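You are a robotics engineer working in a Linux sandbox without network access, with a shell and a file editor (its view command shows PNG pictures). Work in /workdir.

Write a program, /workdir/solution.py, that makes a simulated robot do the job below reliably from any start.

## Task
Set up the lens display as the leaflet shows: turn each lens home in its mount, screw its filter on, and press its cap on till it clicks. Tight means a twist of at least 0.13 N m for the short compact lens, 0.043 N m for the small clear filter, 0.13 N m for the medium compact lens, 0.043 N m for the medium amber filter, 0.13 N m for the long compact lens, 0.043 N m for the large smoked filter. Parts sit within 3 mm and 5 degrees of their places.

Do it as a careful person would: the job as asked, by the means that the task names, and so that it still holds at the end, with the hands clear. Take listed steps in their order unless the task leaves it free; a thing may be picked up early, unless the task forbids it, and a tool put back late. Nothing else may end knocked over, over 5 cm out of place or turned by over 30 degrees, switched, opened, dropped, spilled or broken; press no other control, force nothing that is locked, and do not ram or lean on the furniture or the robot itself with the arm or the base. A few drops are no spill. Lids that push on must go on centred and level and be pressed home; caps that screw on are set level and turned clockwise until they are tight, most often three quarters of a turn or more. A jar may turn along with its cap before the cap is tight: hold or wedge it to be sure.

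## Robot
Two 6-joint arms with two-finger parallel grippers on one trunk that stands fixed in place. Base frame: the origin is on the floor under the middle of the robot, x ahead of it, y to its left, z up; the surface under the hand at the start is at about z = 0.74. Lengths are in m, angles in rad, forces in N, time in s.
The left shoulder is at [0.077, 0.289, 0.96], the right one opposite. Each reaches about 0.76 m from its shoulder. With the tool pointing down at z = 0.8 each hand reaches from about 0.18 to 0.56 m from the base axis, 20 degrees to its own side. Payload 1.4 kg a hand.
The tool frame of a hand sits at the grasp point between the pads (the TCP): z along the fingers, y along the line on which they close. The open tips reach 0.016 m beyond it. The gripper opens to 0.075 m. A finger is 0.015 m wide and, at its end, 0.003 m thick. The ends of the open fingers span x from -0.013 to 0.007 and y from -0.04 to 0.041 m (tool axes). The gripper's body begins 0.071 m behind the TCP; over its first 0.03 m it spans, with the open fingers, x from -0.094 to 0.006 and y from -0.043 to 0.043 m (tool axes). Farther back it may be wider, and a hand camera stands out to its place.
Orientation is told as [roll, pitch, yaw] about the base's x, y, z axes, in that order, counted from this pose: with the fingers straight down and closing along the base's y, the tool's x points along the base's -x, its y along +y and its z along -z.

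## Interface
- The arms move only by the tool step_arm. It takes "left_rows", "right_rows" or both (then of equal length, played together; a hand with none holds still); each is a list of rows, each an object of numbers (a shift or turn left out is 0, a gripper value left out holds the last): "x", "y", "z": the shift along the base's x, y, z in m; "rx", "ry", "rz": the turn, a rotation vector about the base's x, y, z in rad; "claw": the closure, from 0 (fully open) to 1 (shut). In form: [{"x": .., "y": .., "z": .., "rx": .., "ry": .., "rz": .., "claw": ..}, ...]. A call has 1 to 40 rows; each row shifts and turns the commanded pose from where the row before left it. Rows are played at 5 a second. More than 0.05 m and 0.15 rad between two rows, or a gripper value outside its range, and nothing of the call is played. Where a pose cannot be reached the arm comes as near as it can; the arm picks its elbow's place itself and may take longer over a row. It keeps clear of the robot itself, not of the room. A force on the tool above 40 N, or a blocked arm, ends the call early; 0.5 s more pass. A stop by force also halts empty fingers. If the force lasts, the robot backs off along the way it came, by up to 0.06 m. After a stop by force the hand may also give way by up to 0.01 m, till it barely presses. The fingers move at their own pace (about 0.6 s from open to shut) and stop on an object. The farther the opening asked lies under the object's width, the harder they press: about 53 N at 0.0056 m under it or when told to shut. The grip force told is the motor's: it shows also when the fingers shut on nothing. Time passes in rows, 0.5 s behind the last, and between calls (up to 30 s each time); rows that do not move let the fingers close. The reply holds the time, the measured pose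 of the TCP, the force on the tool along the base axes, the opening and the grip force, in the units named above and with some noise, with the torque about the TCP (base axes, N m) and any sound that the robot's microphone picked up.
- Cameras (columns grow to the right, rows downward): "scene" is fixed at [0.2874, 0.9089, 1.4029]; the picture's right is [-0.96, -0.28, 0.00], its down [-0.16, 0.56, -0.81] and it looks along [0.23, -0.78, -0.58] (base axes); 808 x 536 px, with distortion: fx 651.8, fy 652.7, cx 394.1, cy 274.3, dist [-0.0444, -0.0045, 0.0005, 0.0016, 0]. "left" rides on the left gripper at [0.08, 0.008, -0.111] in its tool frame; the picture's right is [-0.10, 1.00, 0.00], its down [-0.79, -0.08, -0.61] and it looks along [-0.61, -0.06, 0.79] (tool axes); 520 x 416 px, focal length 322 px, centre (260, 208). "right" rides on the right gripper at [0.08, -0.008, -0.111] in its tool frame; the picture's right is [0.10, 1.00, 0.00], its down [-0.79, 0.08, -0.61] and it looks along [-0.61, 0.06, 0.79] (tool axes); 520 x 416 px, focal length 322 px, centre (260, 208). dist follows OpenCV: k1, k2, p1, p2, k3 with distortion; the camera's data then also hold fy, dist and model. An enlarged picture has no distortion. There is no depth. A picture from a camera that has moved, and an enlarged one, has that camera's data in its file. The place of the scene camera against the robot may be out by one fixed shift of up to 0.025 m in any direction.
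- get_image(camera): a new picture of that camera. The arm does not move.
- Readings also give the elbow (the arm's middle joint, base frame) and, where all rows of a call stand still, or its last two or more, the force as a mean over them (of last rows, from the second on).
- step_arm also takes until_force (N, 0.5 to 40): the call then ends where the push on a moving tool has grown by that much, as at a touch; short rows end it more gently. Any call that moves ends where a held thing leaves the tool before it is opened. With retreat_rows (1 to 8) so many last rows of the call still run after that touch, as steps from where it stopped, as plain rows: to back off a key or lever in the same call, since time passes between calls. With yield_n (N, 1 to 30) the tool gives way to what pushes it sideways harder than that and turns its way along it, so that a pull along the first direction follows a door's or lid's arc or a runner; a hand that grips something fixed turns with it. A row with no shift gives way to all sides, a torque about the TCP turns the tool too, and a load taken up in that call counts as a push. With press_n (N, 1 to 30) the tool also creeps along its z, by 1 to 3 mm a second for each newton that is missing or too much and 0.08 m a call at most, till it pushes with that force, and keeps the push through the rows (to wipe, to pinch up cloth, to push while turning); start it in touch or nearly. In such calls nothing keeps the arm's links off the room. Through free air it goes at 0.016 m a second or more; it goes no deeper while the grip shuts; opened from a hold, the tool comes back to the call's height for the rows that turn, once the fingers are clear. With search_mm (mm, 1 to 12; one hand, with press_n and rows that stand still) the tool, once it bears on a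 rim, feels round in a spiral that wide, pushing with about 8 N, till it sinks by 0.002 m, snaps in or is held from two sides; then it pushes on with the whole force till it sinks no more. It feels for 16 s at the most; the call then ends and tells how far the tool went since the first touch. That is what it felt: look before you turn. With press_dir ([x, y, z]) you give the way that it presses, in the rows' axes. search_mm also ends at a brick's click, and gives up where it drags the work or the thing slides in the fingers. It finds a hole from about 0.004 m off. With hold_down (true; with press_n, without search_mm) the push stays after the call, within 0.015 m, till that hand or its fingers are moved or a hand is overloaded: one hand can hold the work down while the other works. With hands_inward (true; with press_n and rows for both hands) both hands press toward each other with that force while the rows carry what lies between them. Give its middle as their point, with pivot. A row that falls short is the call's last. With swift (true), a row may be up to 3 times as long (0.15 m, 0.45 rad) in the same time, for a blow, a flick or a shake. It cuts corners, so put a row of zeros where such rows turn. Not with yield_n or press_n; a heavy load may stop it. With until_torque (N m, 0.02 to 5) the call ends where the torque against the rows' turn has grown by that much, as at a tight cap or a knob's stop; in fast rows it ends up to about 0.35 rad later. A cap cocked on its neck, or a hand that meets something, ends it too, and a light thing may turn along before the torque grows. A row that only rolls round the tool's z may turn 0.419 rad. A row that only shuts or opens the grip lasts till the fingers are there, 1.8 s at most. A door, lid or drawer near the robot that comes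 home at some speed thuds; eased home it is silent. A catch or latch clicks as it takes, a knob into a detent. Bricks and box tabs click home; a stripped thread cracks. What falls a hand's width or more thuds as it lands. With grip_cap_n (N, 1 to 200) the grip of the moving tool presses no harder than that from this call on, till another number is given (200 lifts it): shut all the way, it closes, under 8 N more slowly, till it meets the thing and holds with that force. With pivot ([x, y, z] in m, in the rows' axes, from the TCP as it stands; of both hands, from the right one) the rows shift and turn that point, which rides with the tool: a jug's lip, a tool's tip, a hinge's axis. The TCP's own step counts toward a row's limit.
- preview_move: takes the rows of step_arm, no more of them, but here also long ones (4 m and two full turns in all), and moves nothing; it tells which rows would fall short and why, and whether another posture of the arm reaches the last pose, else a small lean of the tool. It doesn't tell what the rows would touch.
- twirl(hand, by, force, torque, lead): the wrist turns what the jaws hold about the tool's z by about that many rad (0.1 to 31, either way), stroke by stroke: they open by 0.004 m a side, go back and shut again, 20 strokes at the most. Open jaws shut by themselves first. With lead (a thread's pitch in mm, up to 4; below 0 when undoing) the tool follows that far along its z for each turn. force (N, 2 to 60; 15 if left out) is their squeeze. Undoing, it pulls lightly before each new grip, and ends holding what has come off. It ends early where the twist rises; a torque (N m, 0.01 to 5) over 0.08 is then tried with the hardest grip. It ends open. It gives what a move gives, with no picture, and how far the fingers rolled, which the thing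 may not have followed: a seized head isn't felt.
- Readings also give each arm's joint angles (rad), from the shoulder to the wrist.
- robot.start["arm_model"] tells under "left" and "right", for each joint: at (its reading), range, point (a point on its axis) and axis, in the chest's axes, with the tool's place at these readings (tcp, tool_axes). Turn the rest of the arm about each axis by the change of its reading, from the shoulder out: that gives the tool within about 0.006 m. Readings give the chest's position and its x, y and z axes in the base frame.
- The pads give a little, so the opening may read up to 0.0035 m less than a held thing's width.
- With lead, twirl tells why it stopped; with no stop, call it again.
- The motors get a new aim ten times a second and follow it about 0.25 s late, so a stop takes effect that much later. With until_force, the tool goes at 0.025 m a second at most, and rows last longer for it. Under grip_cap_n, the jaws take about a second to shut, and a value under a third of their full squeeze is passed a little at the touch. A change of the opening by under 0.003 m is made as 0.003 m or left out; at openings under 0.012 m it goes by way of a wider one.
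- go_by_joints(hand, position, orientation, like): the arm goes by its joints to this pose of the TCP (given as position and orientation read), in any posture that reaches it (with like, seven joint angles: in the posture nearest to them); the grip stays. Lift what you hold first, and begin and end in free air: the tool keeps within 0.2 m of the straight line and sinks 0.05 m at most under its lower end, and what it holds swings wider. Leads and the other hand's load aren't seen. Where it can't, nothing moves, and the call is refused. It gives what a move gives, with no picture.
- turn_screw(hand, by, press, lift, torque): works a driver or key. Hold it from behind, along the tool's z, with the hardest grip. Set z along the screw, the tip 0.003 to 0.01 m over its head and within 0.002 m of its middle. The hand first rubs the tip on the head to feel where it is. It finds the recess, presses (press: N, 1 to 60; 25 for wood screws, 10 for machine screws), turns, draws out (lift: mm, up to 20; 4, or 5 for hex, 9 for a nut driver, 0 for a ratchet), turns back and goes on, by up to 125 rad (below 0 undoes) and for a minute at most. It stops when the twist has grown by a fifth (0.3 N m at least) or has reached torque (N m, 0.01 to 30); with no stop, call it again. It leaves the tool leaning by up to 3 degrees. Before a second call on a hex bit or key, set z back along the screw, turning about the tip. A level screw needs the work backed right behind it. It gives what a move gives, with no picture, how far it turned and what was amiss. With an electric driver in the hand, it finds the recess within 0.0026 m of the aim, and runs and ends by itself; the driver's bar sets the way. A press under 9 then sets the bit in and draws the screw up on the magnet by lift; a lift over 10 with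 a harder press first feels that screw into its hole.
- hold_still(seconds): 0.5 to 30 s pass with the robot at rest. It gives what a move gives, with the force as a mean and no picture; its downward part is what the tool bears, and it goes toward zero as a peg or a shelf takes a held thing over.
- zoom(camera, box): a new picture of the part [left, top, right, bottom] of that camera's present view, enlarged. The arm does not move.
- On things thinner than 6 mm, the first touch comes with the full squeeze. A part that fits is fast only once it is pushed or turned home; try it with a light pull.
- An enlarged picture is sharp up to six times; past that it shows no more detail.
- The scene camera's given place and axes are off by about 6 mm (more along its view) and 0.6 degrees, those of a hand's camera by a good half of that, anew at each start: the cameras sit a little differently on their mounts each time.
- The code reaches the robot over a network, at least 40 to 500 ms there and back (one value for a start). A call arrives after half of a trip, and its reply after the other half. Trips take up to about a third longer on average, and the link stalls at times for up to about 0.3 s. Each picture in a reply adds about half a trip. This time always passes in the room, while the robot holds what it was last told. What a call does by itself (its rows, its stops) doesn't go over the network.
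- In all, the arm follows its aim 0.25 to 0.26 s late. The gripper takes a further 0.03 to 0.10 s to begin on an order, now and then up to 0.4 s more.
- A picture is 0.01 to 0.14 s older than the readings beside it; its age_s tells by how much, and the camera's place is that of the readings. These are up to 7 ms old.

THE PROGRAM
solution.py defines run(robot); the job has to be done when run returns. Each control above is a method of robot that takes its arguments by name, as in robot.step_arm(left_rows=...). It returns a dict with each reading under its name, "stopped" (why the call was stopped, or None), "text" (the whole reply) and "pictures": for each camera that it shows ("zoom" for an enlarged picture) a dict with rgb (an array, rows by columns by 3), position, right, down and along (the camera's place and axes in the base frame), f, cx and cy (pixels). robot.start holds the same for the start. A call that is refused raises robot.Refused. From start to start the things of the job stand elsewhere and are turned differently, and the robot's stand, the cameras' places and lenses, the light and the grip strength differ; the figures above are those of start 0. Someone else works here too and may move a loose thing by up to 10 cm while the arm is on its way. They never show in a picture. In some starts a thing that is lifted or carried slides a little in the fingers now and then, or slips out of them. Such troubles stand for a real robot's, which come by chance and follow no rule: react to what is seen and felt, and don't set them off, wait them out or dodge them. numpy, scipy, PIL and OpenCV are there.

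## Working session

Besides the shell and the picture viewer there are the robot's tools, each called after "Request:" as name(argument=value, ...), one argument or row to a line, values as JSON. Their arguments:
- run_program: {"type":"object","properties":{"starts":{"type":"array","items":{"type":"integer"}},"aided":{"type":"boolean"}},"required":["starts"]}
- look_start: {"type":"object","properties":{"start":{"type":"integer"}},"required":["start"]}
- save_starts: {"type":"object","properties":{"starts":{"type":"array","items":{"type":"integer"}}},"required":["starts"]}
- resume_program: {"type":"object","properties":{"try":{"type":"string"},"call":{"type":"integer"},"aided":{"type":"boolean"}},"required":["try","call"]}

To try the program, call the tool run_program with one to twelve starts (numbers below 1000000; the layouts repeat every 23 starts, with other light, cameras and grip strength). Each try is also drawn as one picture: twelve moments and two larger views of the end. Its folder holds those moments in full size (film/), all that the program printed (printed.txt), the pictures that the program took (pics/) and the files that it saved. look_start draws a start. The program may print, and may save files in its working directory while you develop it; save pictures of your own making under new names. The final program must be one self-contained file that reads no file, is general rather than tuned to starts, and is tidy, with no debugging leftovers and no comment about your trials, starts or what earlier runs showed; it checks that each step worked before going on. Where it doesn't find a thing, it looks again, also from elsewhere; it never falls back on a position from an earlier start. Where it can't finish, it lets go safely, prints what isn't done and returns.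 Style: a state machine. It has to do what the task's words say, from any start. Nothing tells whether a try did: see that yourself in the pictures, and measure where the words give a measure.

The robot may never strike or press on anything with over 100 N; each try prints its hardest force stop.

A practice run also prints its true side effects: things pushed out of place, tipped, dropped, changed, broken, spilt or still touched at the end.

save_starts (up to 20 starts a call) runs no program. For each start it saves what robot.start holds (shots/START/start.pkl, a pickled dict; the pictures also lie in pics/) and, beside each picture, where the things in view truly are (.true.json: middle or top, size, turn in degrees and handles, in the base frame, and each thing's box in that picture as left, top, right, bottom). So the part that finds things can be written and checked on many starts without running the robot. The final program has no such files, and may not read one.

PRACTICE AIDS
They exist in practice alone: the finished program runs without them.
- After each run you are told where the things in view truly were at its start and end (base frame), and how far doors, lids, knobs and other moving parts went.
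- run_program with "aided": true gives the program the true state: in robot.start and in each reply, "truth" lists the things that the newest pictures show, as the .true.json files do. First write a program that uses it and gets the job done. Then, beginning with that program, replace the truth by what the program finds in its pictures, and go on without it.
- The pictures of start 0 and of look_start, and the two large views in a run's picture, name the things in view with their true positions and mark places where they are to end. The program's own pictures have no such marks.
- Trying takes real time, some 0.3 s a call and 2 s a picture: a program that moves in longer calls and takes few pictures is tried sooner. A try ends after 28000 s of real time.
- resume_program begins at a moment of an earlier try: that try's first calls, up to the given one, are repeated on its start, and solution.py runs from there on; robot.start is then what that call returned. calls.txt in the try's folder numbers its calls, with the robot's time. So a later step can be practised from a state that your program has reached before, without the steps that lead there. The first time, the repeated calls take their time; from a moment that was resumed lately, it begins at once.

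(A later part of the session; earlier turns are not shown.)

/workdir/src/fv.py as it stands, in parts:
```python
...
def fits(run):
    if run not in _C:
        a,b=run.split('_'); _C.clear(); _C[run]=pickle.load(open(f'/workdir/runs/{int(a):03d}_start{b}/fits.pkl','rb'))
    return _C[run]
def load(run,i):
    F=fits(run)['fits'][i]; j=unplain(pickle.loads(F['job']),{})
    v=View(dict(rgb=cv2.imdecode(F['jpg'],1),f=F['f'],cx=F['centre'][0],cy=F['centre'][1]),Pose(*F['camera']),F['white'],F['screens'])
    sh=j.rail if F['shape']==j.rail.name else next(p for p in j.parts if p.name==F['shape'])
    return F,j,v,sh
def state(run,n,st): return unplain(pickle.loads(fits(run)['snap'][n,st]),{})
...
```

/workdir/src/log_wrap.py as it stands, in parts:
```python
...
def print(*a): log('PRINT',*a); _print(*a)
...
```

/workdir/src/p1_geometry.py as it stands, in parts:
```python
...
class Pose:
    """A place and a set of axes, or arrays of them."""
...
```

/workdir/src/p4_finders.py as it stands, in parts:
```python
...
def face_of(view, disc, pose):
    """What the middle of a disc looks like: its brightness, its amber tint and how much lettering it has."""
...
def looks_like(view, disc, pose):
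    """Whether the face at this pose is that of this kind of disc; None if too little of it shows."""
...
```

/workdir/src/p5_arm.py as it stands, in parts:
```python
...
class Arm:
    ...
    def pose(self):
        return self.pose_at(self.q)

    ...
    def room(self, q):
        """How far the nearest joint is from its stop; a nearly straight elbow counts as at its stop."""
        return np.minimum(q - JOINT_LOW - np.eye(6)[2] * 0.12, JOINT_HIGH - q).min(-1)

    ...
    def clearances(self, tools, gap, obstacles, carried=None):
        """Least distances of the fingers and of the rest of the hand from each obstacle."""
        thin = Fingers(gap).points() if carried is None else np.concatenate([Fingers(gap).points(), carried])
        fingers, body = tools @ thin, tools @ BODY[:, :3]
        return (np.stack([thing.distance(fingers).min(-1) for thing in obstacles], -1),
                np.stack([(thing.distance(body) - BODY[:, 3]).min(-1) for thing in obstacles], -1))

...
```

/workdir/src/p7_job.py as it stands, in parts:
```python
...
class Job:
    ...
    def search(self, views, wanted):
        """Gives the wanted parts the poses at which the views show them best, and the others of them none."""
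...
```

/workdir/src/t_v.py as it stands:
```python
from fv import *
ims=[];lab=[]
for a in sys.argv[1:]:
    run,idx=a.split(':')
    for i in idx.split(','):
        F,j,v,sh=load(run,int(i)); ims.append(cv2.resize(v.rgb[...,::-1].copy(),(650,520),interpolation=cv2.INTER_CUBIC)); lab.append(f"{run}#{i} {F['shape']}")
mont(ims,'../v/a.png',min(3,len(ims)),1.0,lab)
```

View /workdir/v/a.png

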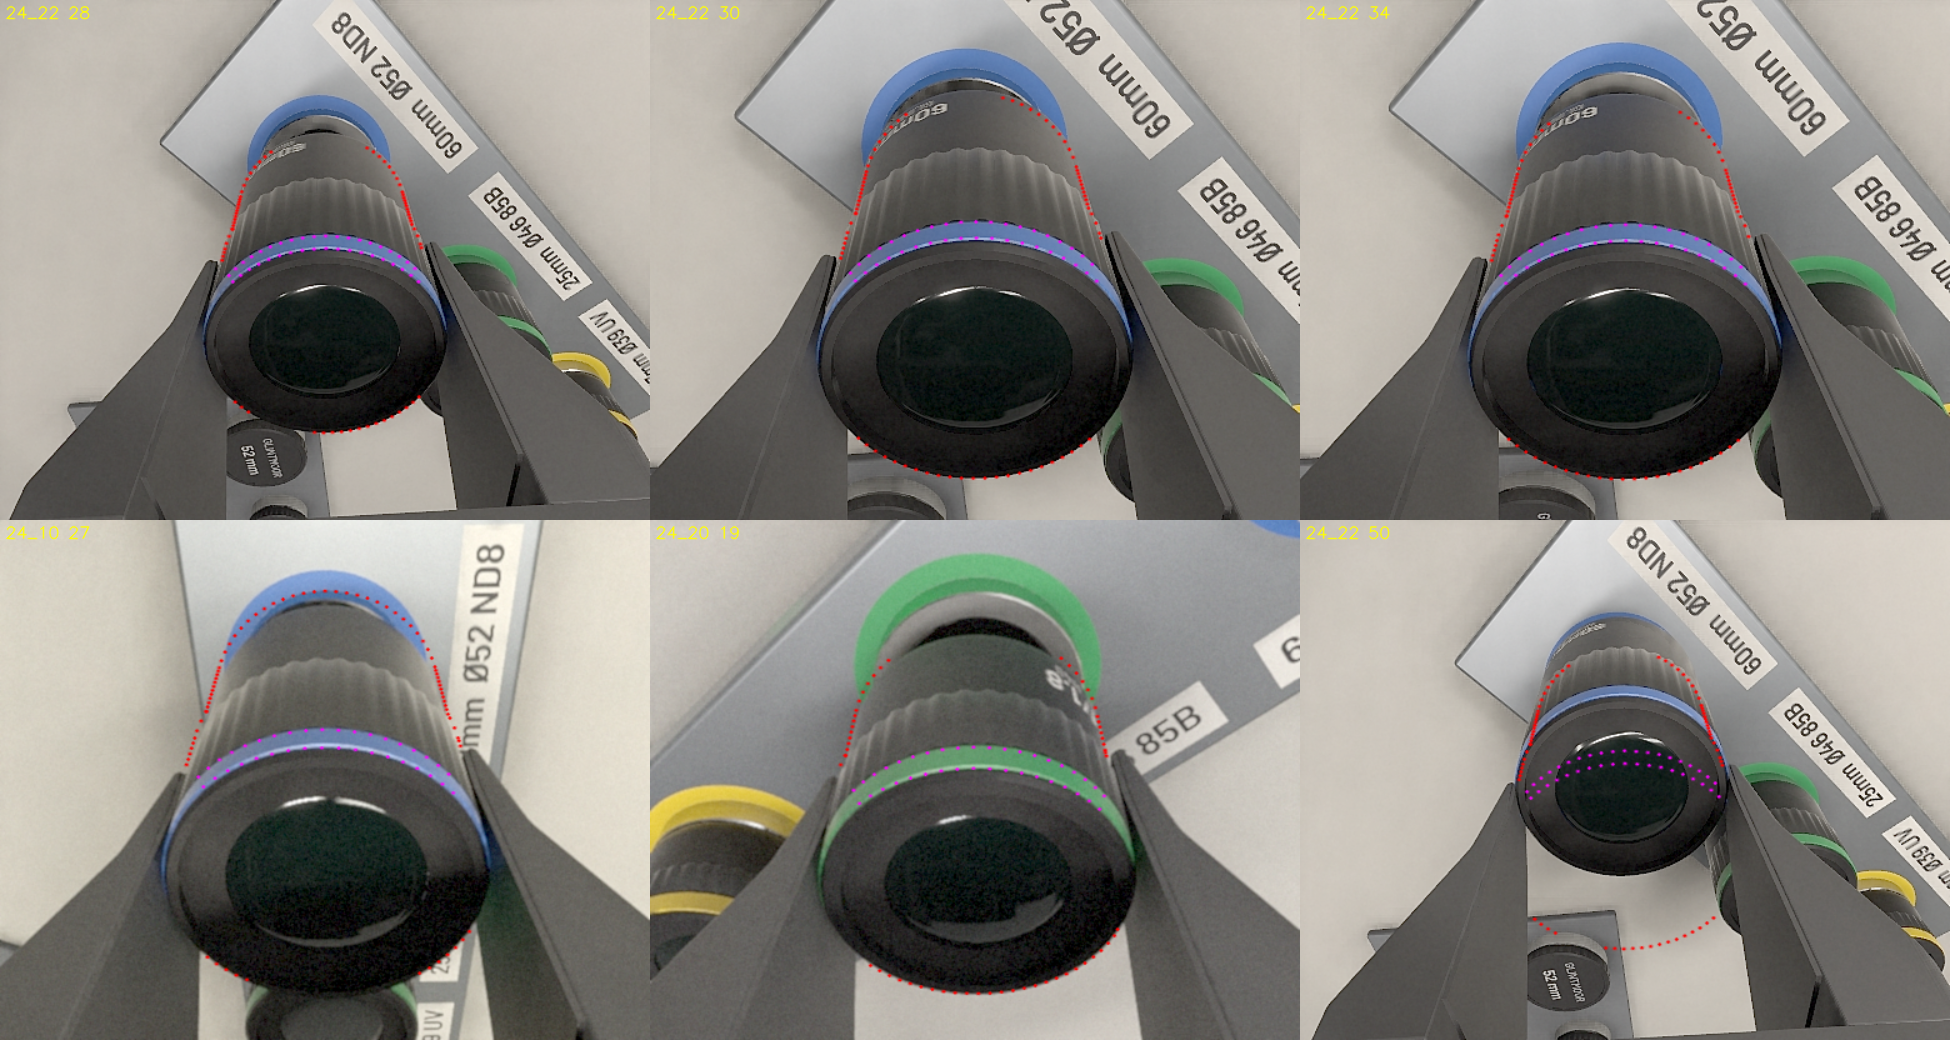

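```bash
cd /workdir/src; cat x_fric.py; cat > t_q.py <<'E'
from fv import *
j=state('24_10',670,'recover'); a=j.arm; print((a.q/DEG).round(1),((a.aim-a.q)/DEG).round(2))
F,j,v,sh=load('24_10',133); a=j.arm; print(a.q.round(3).tolist(),((a.aim-a.q)/DEG).round(2),a.load,a.room(a.q))
for p in j.parts: print(p.name,p.pose.p.round(3))
print(a.clearances(a.pose,0.068,j.parts[:6]))
j=state('24_10',570,'recover'); a=j.arm; print(a.q.round(3).tolist(),((a.aim-a.q)/DEG).round(2),a.load,a.room(a.q))
E
python t_q.py
```

```text
DATA=[]
def ctl(a,goal,kind,tol=np.array([0.001,0.001,0.0008])):
    H=turn(UP,a.heading_to(goal.p)); boost=np.ones(3); last=None; tr=[]
    for n in range(25):
        e=(goal.p-a.pose.p)@H; tr.append(e)
        if (np.abs(e)<tol).all(): break
        if kind=='old': a.nudge(goal,np.zeros(3)); continue
        if last is not None:
            stuck=(e*np.sign(last)>np.abs(last)-0.0004)&(np.abs(last)>tol*0.6)
            boost=np.where(stuck,boost*(1.35 if 'g' in kind else 1),1)
        last=e
        d=np.sign(e)*np.minimum(np.maximum(0.7*np.abs(e),0.0006)*boost,np.maximum(np.abs(e),0.002))*(np.abs(e)>tol*0.6)
        J=jacobian(a.hand,a.q)
        if kind[0]=='c': step=np.linalg.solve(J,np.r_[H@d,0,0,0])
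        else:
            W=np.diag({'w':[1,0.3,2,2,0.5,2],'v':[1,1,1,0.5,0.2,0.2]}[kind[0]]); step=W@J[:3].T@np.linalg.solve(J[:3]@W@J[:3].T,H@d)
        a.send([a.aim+step])
    return np.array(tr)
def survey(j):
    for a in j.arms: a.sync()
    for a,(r,lean) in zip(j.arms,((0.40,0.05),(0.52,0.35))):
        j.use(a); h=0.25*SIDE[a.hand]; g=Pose(SHOULDER[a.hand]*[1,1,0]+turn(UP,h)@[r,0,0.86],tool_axes(h,lean)); j.go(g)
        for kind in ('old','c','cg','w','wg','vg'):
            rng=np.random.default_rng(1)
            for k in range(6):
                g2=g.shifted(rng.normal(size=3)*0.004); a.line(g2.shifted(g2.axis*-0.03+rng.normal(size=3)*0.002)); a.line(g2.shifted(UP*0.003),pace=0.008)
                tr=ctl(a,g2,kind); rt=length(a.pose.gap_to(g2)[3:]); a.send([a.aim]*4)
                DATA.append(dict(hand=a.hand,tag=kind,tr=tr,after=(g2.p-a.pose.p)@turn(UP,h),rot=rt))
    pickle.dump(DATA,open('data.pkl','wb')); return None
Job.survey=survey
[ 19.6  57.9  49.3  72.5 100.1  80.2] [-0.18  3.22 -4.81  2.63 -0.32 -0.37]
[0.348, 0.979, 0.917, 1.229, 1.751, 1.411] [-0.47  3.   -2.92  1.72 -0.4  -0.76] [0. 0. 0. 0. 0. 0.] 0.3057796670837163
short lens [0.604 0.087 0.803]
medium lens [0.52  0.126 0.817]
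long lens [0.435 0.165 0.841]
clear filter [ 0.362 -0.182  0.749]
amber filter [0.52  0.126 0.824]
smoked filter [ 0.478 -0.175  0.762]
small cap [ 0.542 -0.122  0.76 ]
medium cap [ 0.59  -0.182  0.76 ]
large cap [ 0.494 -0.057  0.761]
(array([0.0432, 0.0146, 0.024 , 0.3256, 0.0116, 0.265 ]), array([0.1178, 0.0974, 0.0757, 0.27  , 0.0904, 0.2355]))
[0.823, 1.1, 0.957, 0.744, 1.547, -0.021] [ 0.09 -0.37 -2.12  0.75  1.07 -0.26] [0. 0. 0. 0. 0. 0.] 0.5968152363618314
```

```bash
cd /workdir/runs; for s in 16 20 10 22; do echo "--- $s"; awk '/== pick [a-z]* cap/{f=1} f' 024_start$s/log.txt | grep -E "== insert|lower|heard|press |PRINT|stopped" | python -c "
import sys,re
out=[]
for l in sys.stdin:
    l=re.sub(r'^ *(\d+) +[\d.]+ +','',l.rstrip())
    if l.startswith('== insert'): out.append('\n'+' '.join(l.split()[2:5])+':')
    elif l.startswith('lower'): out.append('L'+re.search(r'\[.*?\]',l)[0])
    elif 'heard' in l: out.append(re.search(r'heard: (\w+)',l)[1].upper())
    elif l.startswith('press'): m=re.findall(r'\[(.*?)\]',l); out.append('%s:%s'%(m[0].split()[-1][1:-1],m[1].split()[-1]))
    elif 'PRINT' in l: out.append('<'+l.split(': ')[1][:22]+'>')
    else: out.append('STOP')
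print(' '.join(out)[:3300])"; done
```

```text
--- 16
<the fingers do not get> <the fingers do not get> 
small cap right: SNAP L[1.5 -3.2 0.3] L[1.4 -0.8 0.1] 8:-0.7 13:-1.4 18:-2.7 23:-3.3 28:-6.7 STOP 33:0.5 <it does not click> POP 
small cap left: L[0.4 0.4 3.2] 8:-0.3 SNAP 13:-1.1 18:-2.2 23:-2.9 28:-4.8 33:-9.0 <it does not click> POP 
small cap left: L[2.0 0.3 5.2] L[-0.7 0.9 5.1] L[1.0 -0.7 5.5] <it does not go into it> 
small cap left: L[-0.2 0.4 5.4] L[-0.4 1.3 5.3] L[-0.2 1.2 4.6] <it does not go into it> 
small cap left: L[-0.3 1.6 3.6] L[1.5 0.8 5.2] L[-0.0 1.1 3.0] 8:-0.3 13:-0.7 SNAP 18:-2.1 23:-2.9 28:-4.5 33:-8.9 <it does not click> POP 
small cap left: L[-0.5 0.4 3.1] 8:-0.2 13:-1.0 18:-1.6 23:-2.4 SNAP 28:-4.6 33:-8.9 POP <it does not click> <the fingers do not get> <the fingers do not get> 
medium cap right: L[-0.4 -1.4 -0.6] SNAP 8:-0.5 13:-1.4 18:-2.9 23:-6.0 STOP 28:1.0 STOP 33:0.7 <it does not click> <the fingers do not get> POP 
medium cap left: L[-0.1 2.1 2.3] SNAP 8:-1.2 13:-2.1 18:-3.0 23:-4.8 28:-6.4 33:-11.7 POP THUD <the way is beyond the > <it gets no nearer to i> <it gets no nearer to i> <it gets no nearer to i> <the fingers do not get> <the fingers do not get> <the fingers do not get> <the fingers do not get> <the fingers do not get> <the fingers do not get> <the fingers do not get> 
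large cap left: L[2.2 -0.2 2.7] 8:-1.2 13:-2.6 18:-4.4 STOP 23:1.7 STOP 28:0.3 STOP 33:0.0 <it does not click> <small cap, medium cap,>
--- 20

small cap right: SNAP L[0.1 -1.2 0.9] 8:-0.2 13:-1.6 18:-3.1 23:-4.3 28:-7.0 33:-12.5 STOP <it does not click> 
small cap right: POP L[0.8 1.7 -3.2] 8:-0.6 13:-1.9 18:-3.5 23:-6.0 28:-10.5 STOP 33:0.7 <it does not click> <the fingers do not get> <the fingers do not get> <the fingers do not get> <the fingers do not get> <the fingers do not get> <the fingers do not get> <the fingers do not get> <the fingers do not get> 
medium cap right: L[-0.7 3.2 1.9] SNAP L[-0.8 0.5 0.4] 8:-1.4 13:-2.8 18:-4.3 23:-7.5 STOP 28:0.6 STOP 33:0.0 <it does not click> <the fingers do not get> POP 
medium cap left: <its seat is not to be > <the fingers do not get> <the fingers do not get> 
medium cap left: <its seat is not to be > 
large cap right: L[-2.4 0.8 0.1] 8:-1.9 SNAP 13:-5.1 18:-8.6 STOP 23:0.4 STOP 28:-0.1 STOP 33:-2.7 <it does not click> <it gets no nearer to i> <it gets no nearer to i> <it gets no nearer to i> <it gets no nearer to i> <it gets no nearer to i> <it gets no nearer to i> <it gets no nearer to i> <small cap, medium cap,>
--- 10

medium cap right: L[0.4 -3.2 2.3] L[4.8 2.8 3.4] L[-1.9 -1.7 1.4] 8:-0.7 13:-2.4 SNAP 18:1.1 STOP 23:0.2 STOP 28:-0.3 STOP 33:-0.5 <it does not click> <it gets no nearer to i> <it gets no nearer to i> <it gets no nearer to i> <it gets no nearer to i> <it gets no nearer to i> <it gets no nearer to i> <it gets no nearer to i> <clear filter, smoked f>
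--- 22

small cap left: L[0.0 -0.5 3.9] SNAP L[-2.0 0.2 1.4] 8:-0.6 13:-1.6 18:-3.0 23:-5.1 28:-8.0 33:-12.0 <it does not click> <the fingers do not get> POP 
small cap left: L[-1.8 0.3 3.9] L[1.8 -0.6 5.0] L[-1.1 1.6 3.1] SNAP 8:-1.2 13:-1.9 18:-3.1 23:-3.9 28:-5.7 33:-10.4 <it does not click> <the fingers do not get> <the fingers do not get> POP 
small cap left: L[-1.6 0.1 3.5] 8:-0.1 SNAP 13:-2.0 18:-2.7 23:-3.6 28:-5.7 33:-10.9 <it does not click> POP 
small cap left: L[-0.1 -0.9 5.8] L[-1.5 0.1 2.9] SNAP 8:-1.0 13:-1.9 18:-2.6 23:-3.8 28:-5.9 33:-10.9 <it does not click> POP 
small cap left: L[0.6 -0.5 6.1] SNAP L[-2.3 0.2 2.9] 8:-0.6 13:-1.3 18:-2.1 23:-2.9 28:-5.1 33:-10.4 <it does not click> <the fingers do not get> 
medium cap right: STOP <the right arm was stop> 
medium cap right: L[-0.3 0.4 2.1] 8:-0.5 SNAP 13:-2.5 18:-3.5 23:-4.7 28:-7.1 STOP 33:-0.8 <it does not click> <the fingers do not get> POP 
medium cap left: L[1.4 -1.5 4.2] L[-0.7 -0.3 2.5] 8:0.1 SNAP 13:-1.6 18:-2.2 23:-2.6 28:-3.8 33:-7.5 <it does not click> <the fingers do not get> POP 
medium cap left: L[0.8 -0.5 4.5] L[0.9 -0.9 4.0] L[0.9 -1.0 4.0] <it does not go into it> 
medium cap left: L[1.3 -1.1 4.5] L[-0.4 -0.2 2.5] 8:-0.3 SNAP 13:-1.6 18:-2.1 23:-3.0 28:-3.5 33:-6.4 <it does not click> <the fingers do not get> <the fingers do not get> <the fingers do not get> <the fingers do not get> 
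large cap right: L[-1.4 0.1 1.3] SNAP 8:-0.9 13:-1.6 18:-2.4 23:-3.4 28:-9.4 STOP 33:0.3 <it does not click> POP 
large cap left: L[0.8 -1.3 5.7] L[-1.4 -0.3 3.4] 8:-0.1 13:-0.8 18:-1.3 23:-1.7 28:-2.4 33:-5.1 SNAP <it does not click> POP 
large cap left: L[-1.8 0.0 4.6] L[-0.9 -0.5 3.5] 8:-0.2 13:-0.7 18:-1.1 23:-1.6 28:-2.1 33:-5.2 <it does not click> 
large cap left: L[-0.1 -1.3 4.0] L[-0.9 -0.7 2.7] 8:0.1 SNAP 13:-1.0 18:-1.5 23:-2.1 28:-2.5 33:-4.7 POP <it does not click> <small cap, medium cap,>
```

```bash
cd /workdir/src; cat > t_face.py <<'E'
from fv import *
import collections
D=collections.defaultdict(list)
for run in ('24_10','24_16','24_20','24_22'):
    for i,F in enumerate(fits(run)['fits']):
        if F['kind']!='match' or not F['ok'] or 'lens' in F['shape']: continue
        F,j,v,sh=load(run,i)
        if j.arm.held or sh.seated: continue
        f=face_of(v,sh,Pose(*F['fit']))
        D[sh.name].append((run,i)+(tuple(round(float(x),2) for x in f) if f else (np.nan,)*3)+(looks_like(v,sh,Pose(*F['fit'])),))
for k,v in D.items():
    a=np.array([x[2:5] for x in v]); print(k,len(v),np.nanmin(a,0),np.nanmax(a,0),[x for x in v if x[-1] is False][::6][:5])
E
python t_face.py; python t_v.py 24_10:136,147
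```

```text
clear filter 41 [0.16 0.   0.02] [0.82 0.   0.2 ] [('24_10', 55, 0.19, 0.0, 0.1, False), ('24_10', 67, 0.2, 0.0, 0.1, False), ('24_10', 79, 0.18, 0.0, 0.11, False), ('24_10', 91, 0.2, 0.0, 0.1, False), ('24_10', 103, 0.2, 0.0, 0.1, False)]
amber filter 14 [0.19 0.32 0.03] [0.39 0.96 0.14] []
smoked filter 38 [0.21 0.   0.04] [0.36 0.01 0.39] [('24_10', 136, 0.24, 0.0, 0.32, False), ('24_10', 149, 0.24, 0.01, 0.32, False), ('24_10', 161, 0.27, 0.0, 0.33, False), ('24_10', 174, 0.23, 0.0, 0.36, False), ('24_10', 186, 0.24, 0.0, 0.39, False)]
medium cap 20 [0.08 0.   0.47] [0.17 0.   2.31] []
small cap 10 [0.09 0.   1.68] [0.22 0.   2.31] []
large cap 28 [0.08 0.   0.5 ] [0.14 0.   2.41] []
```

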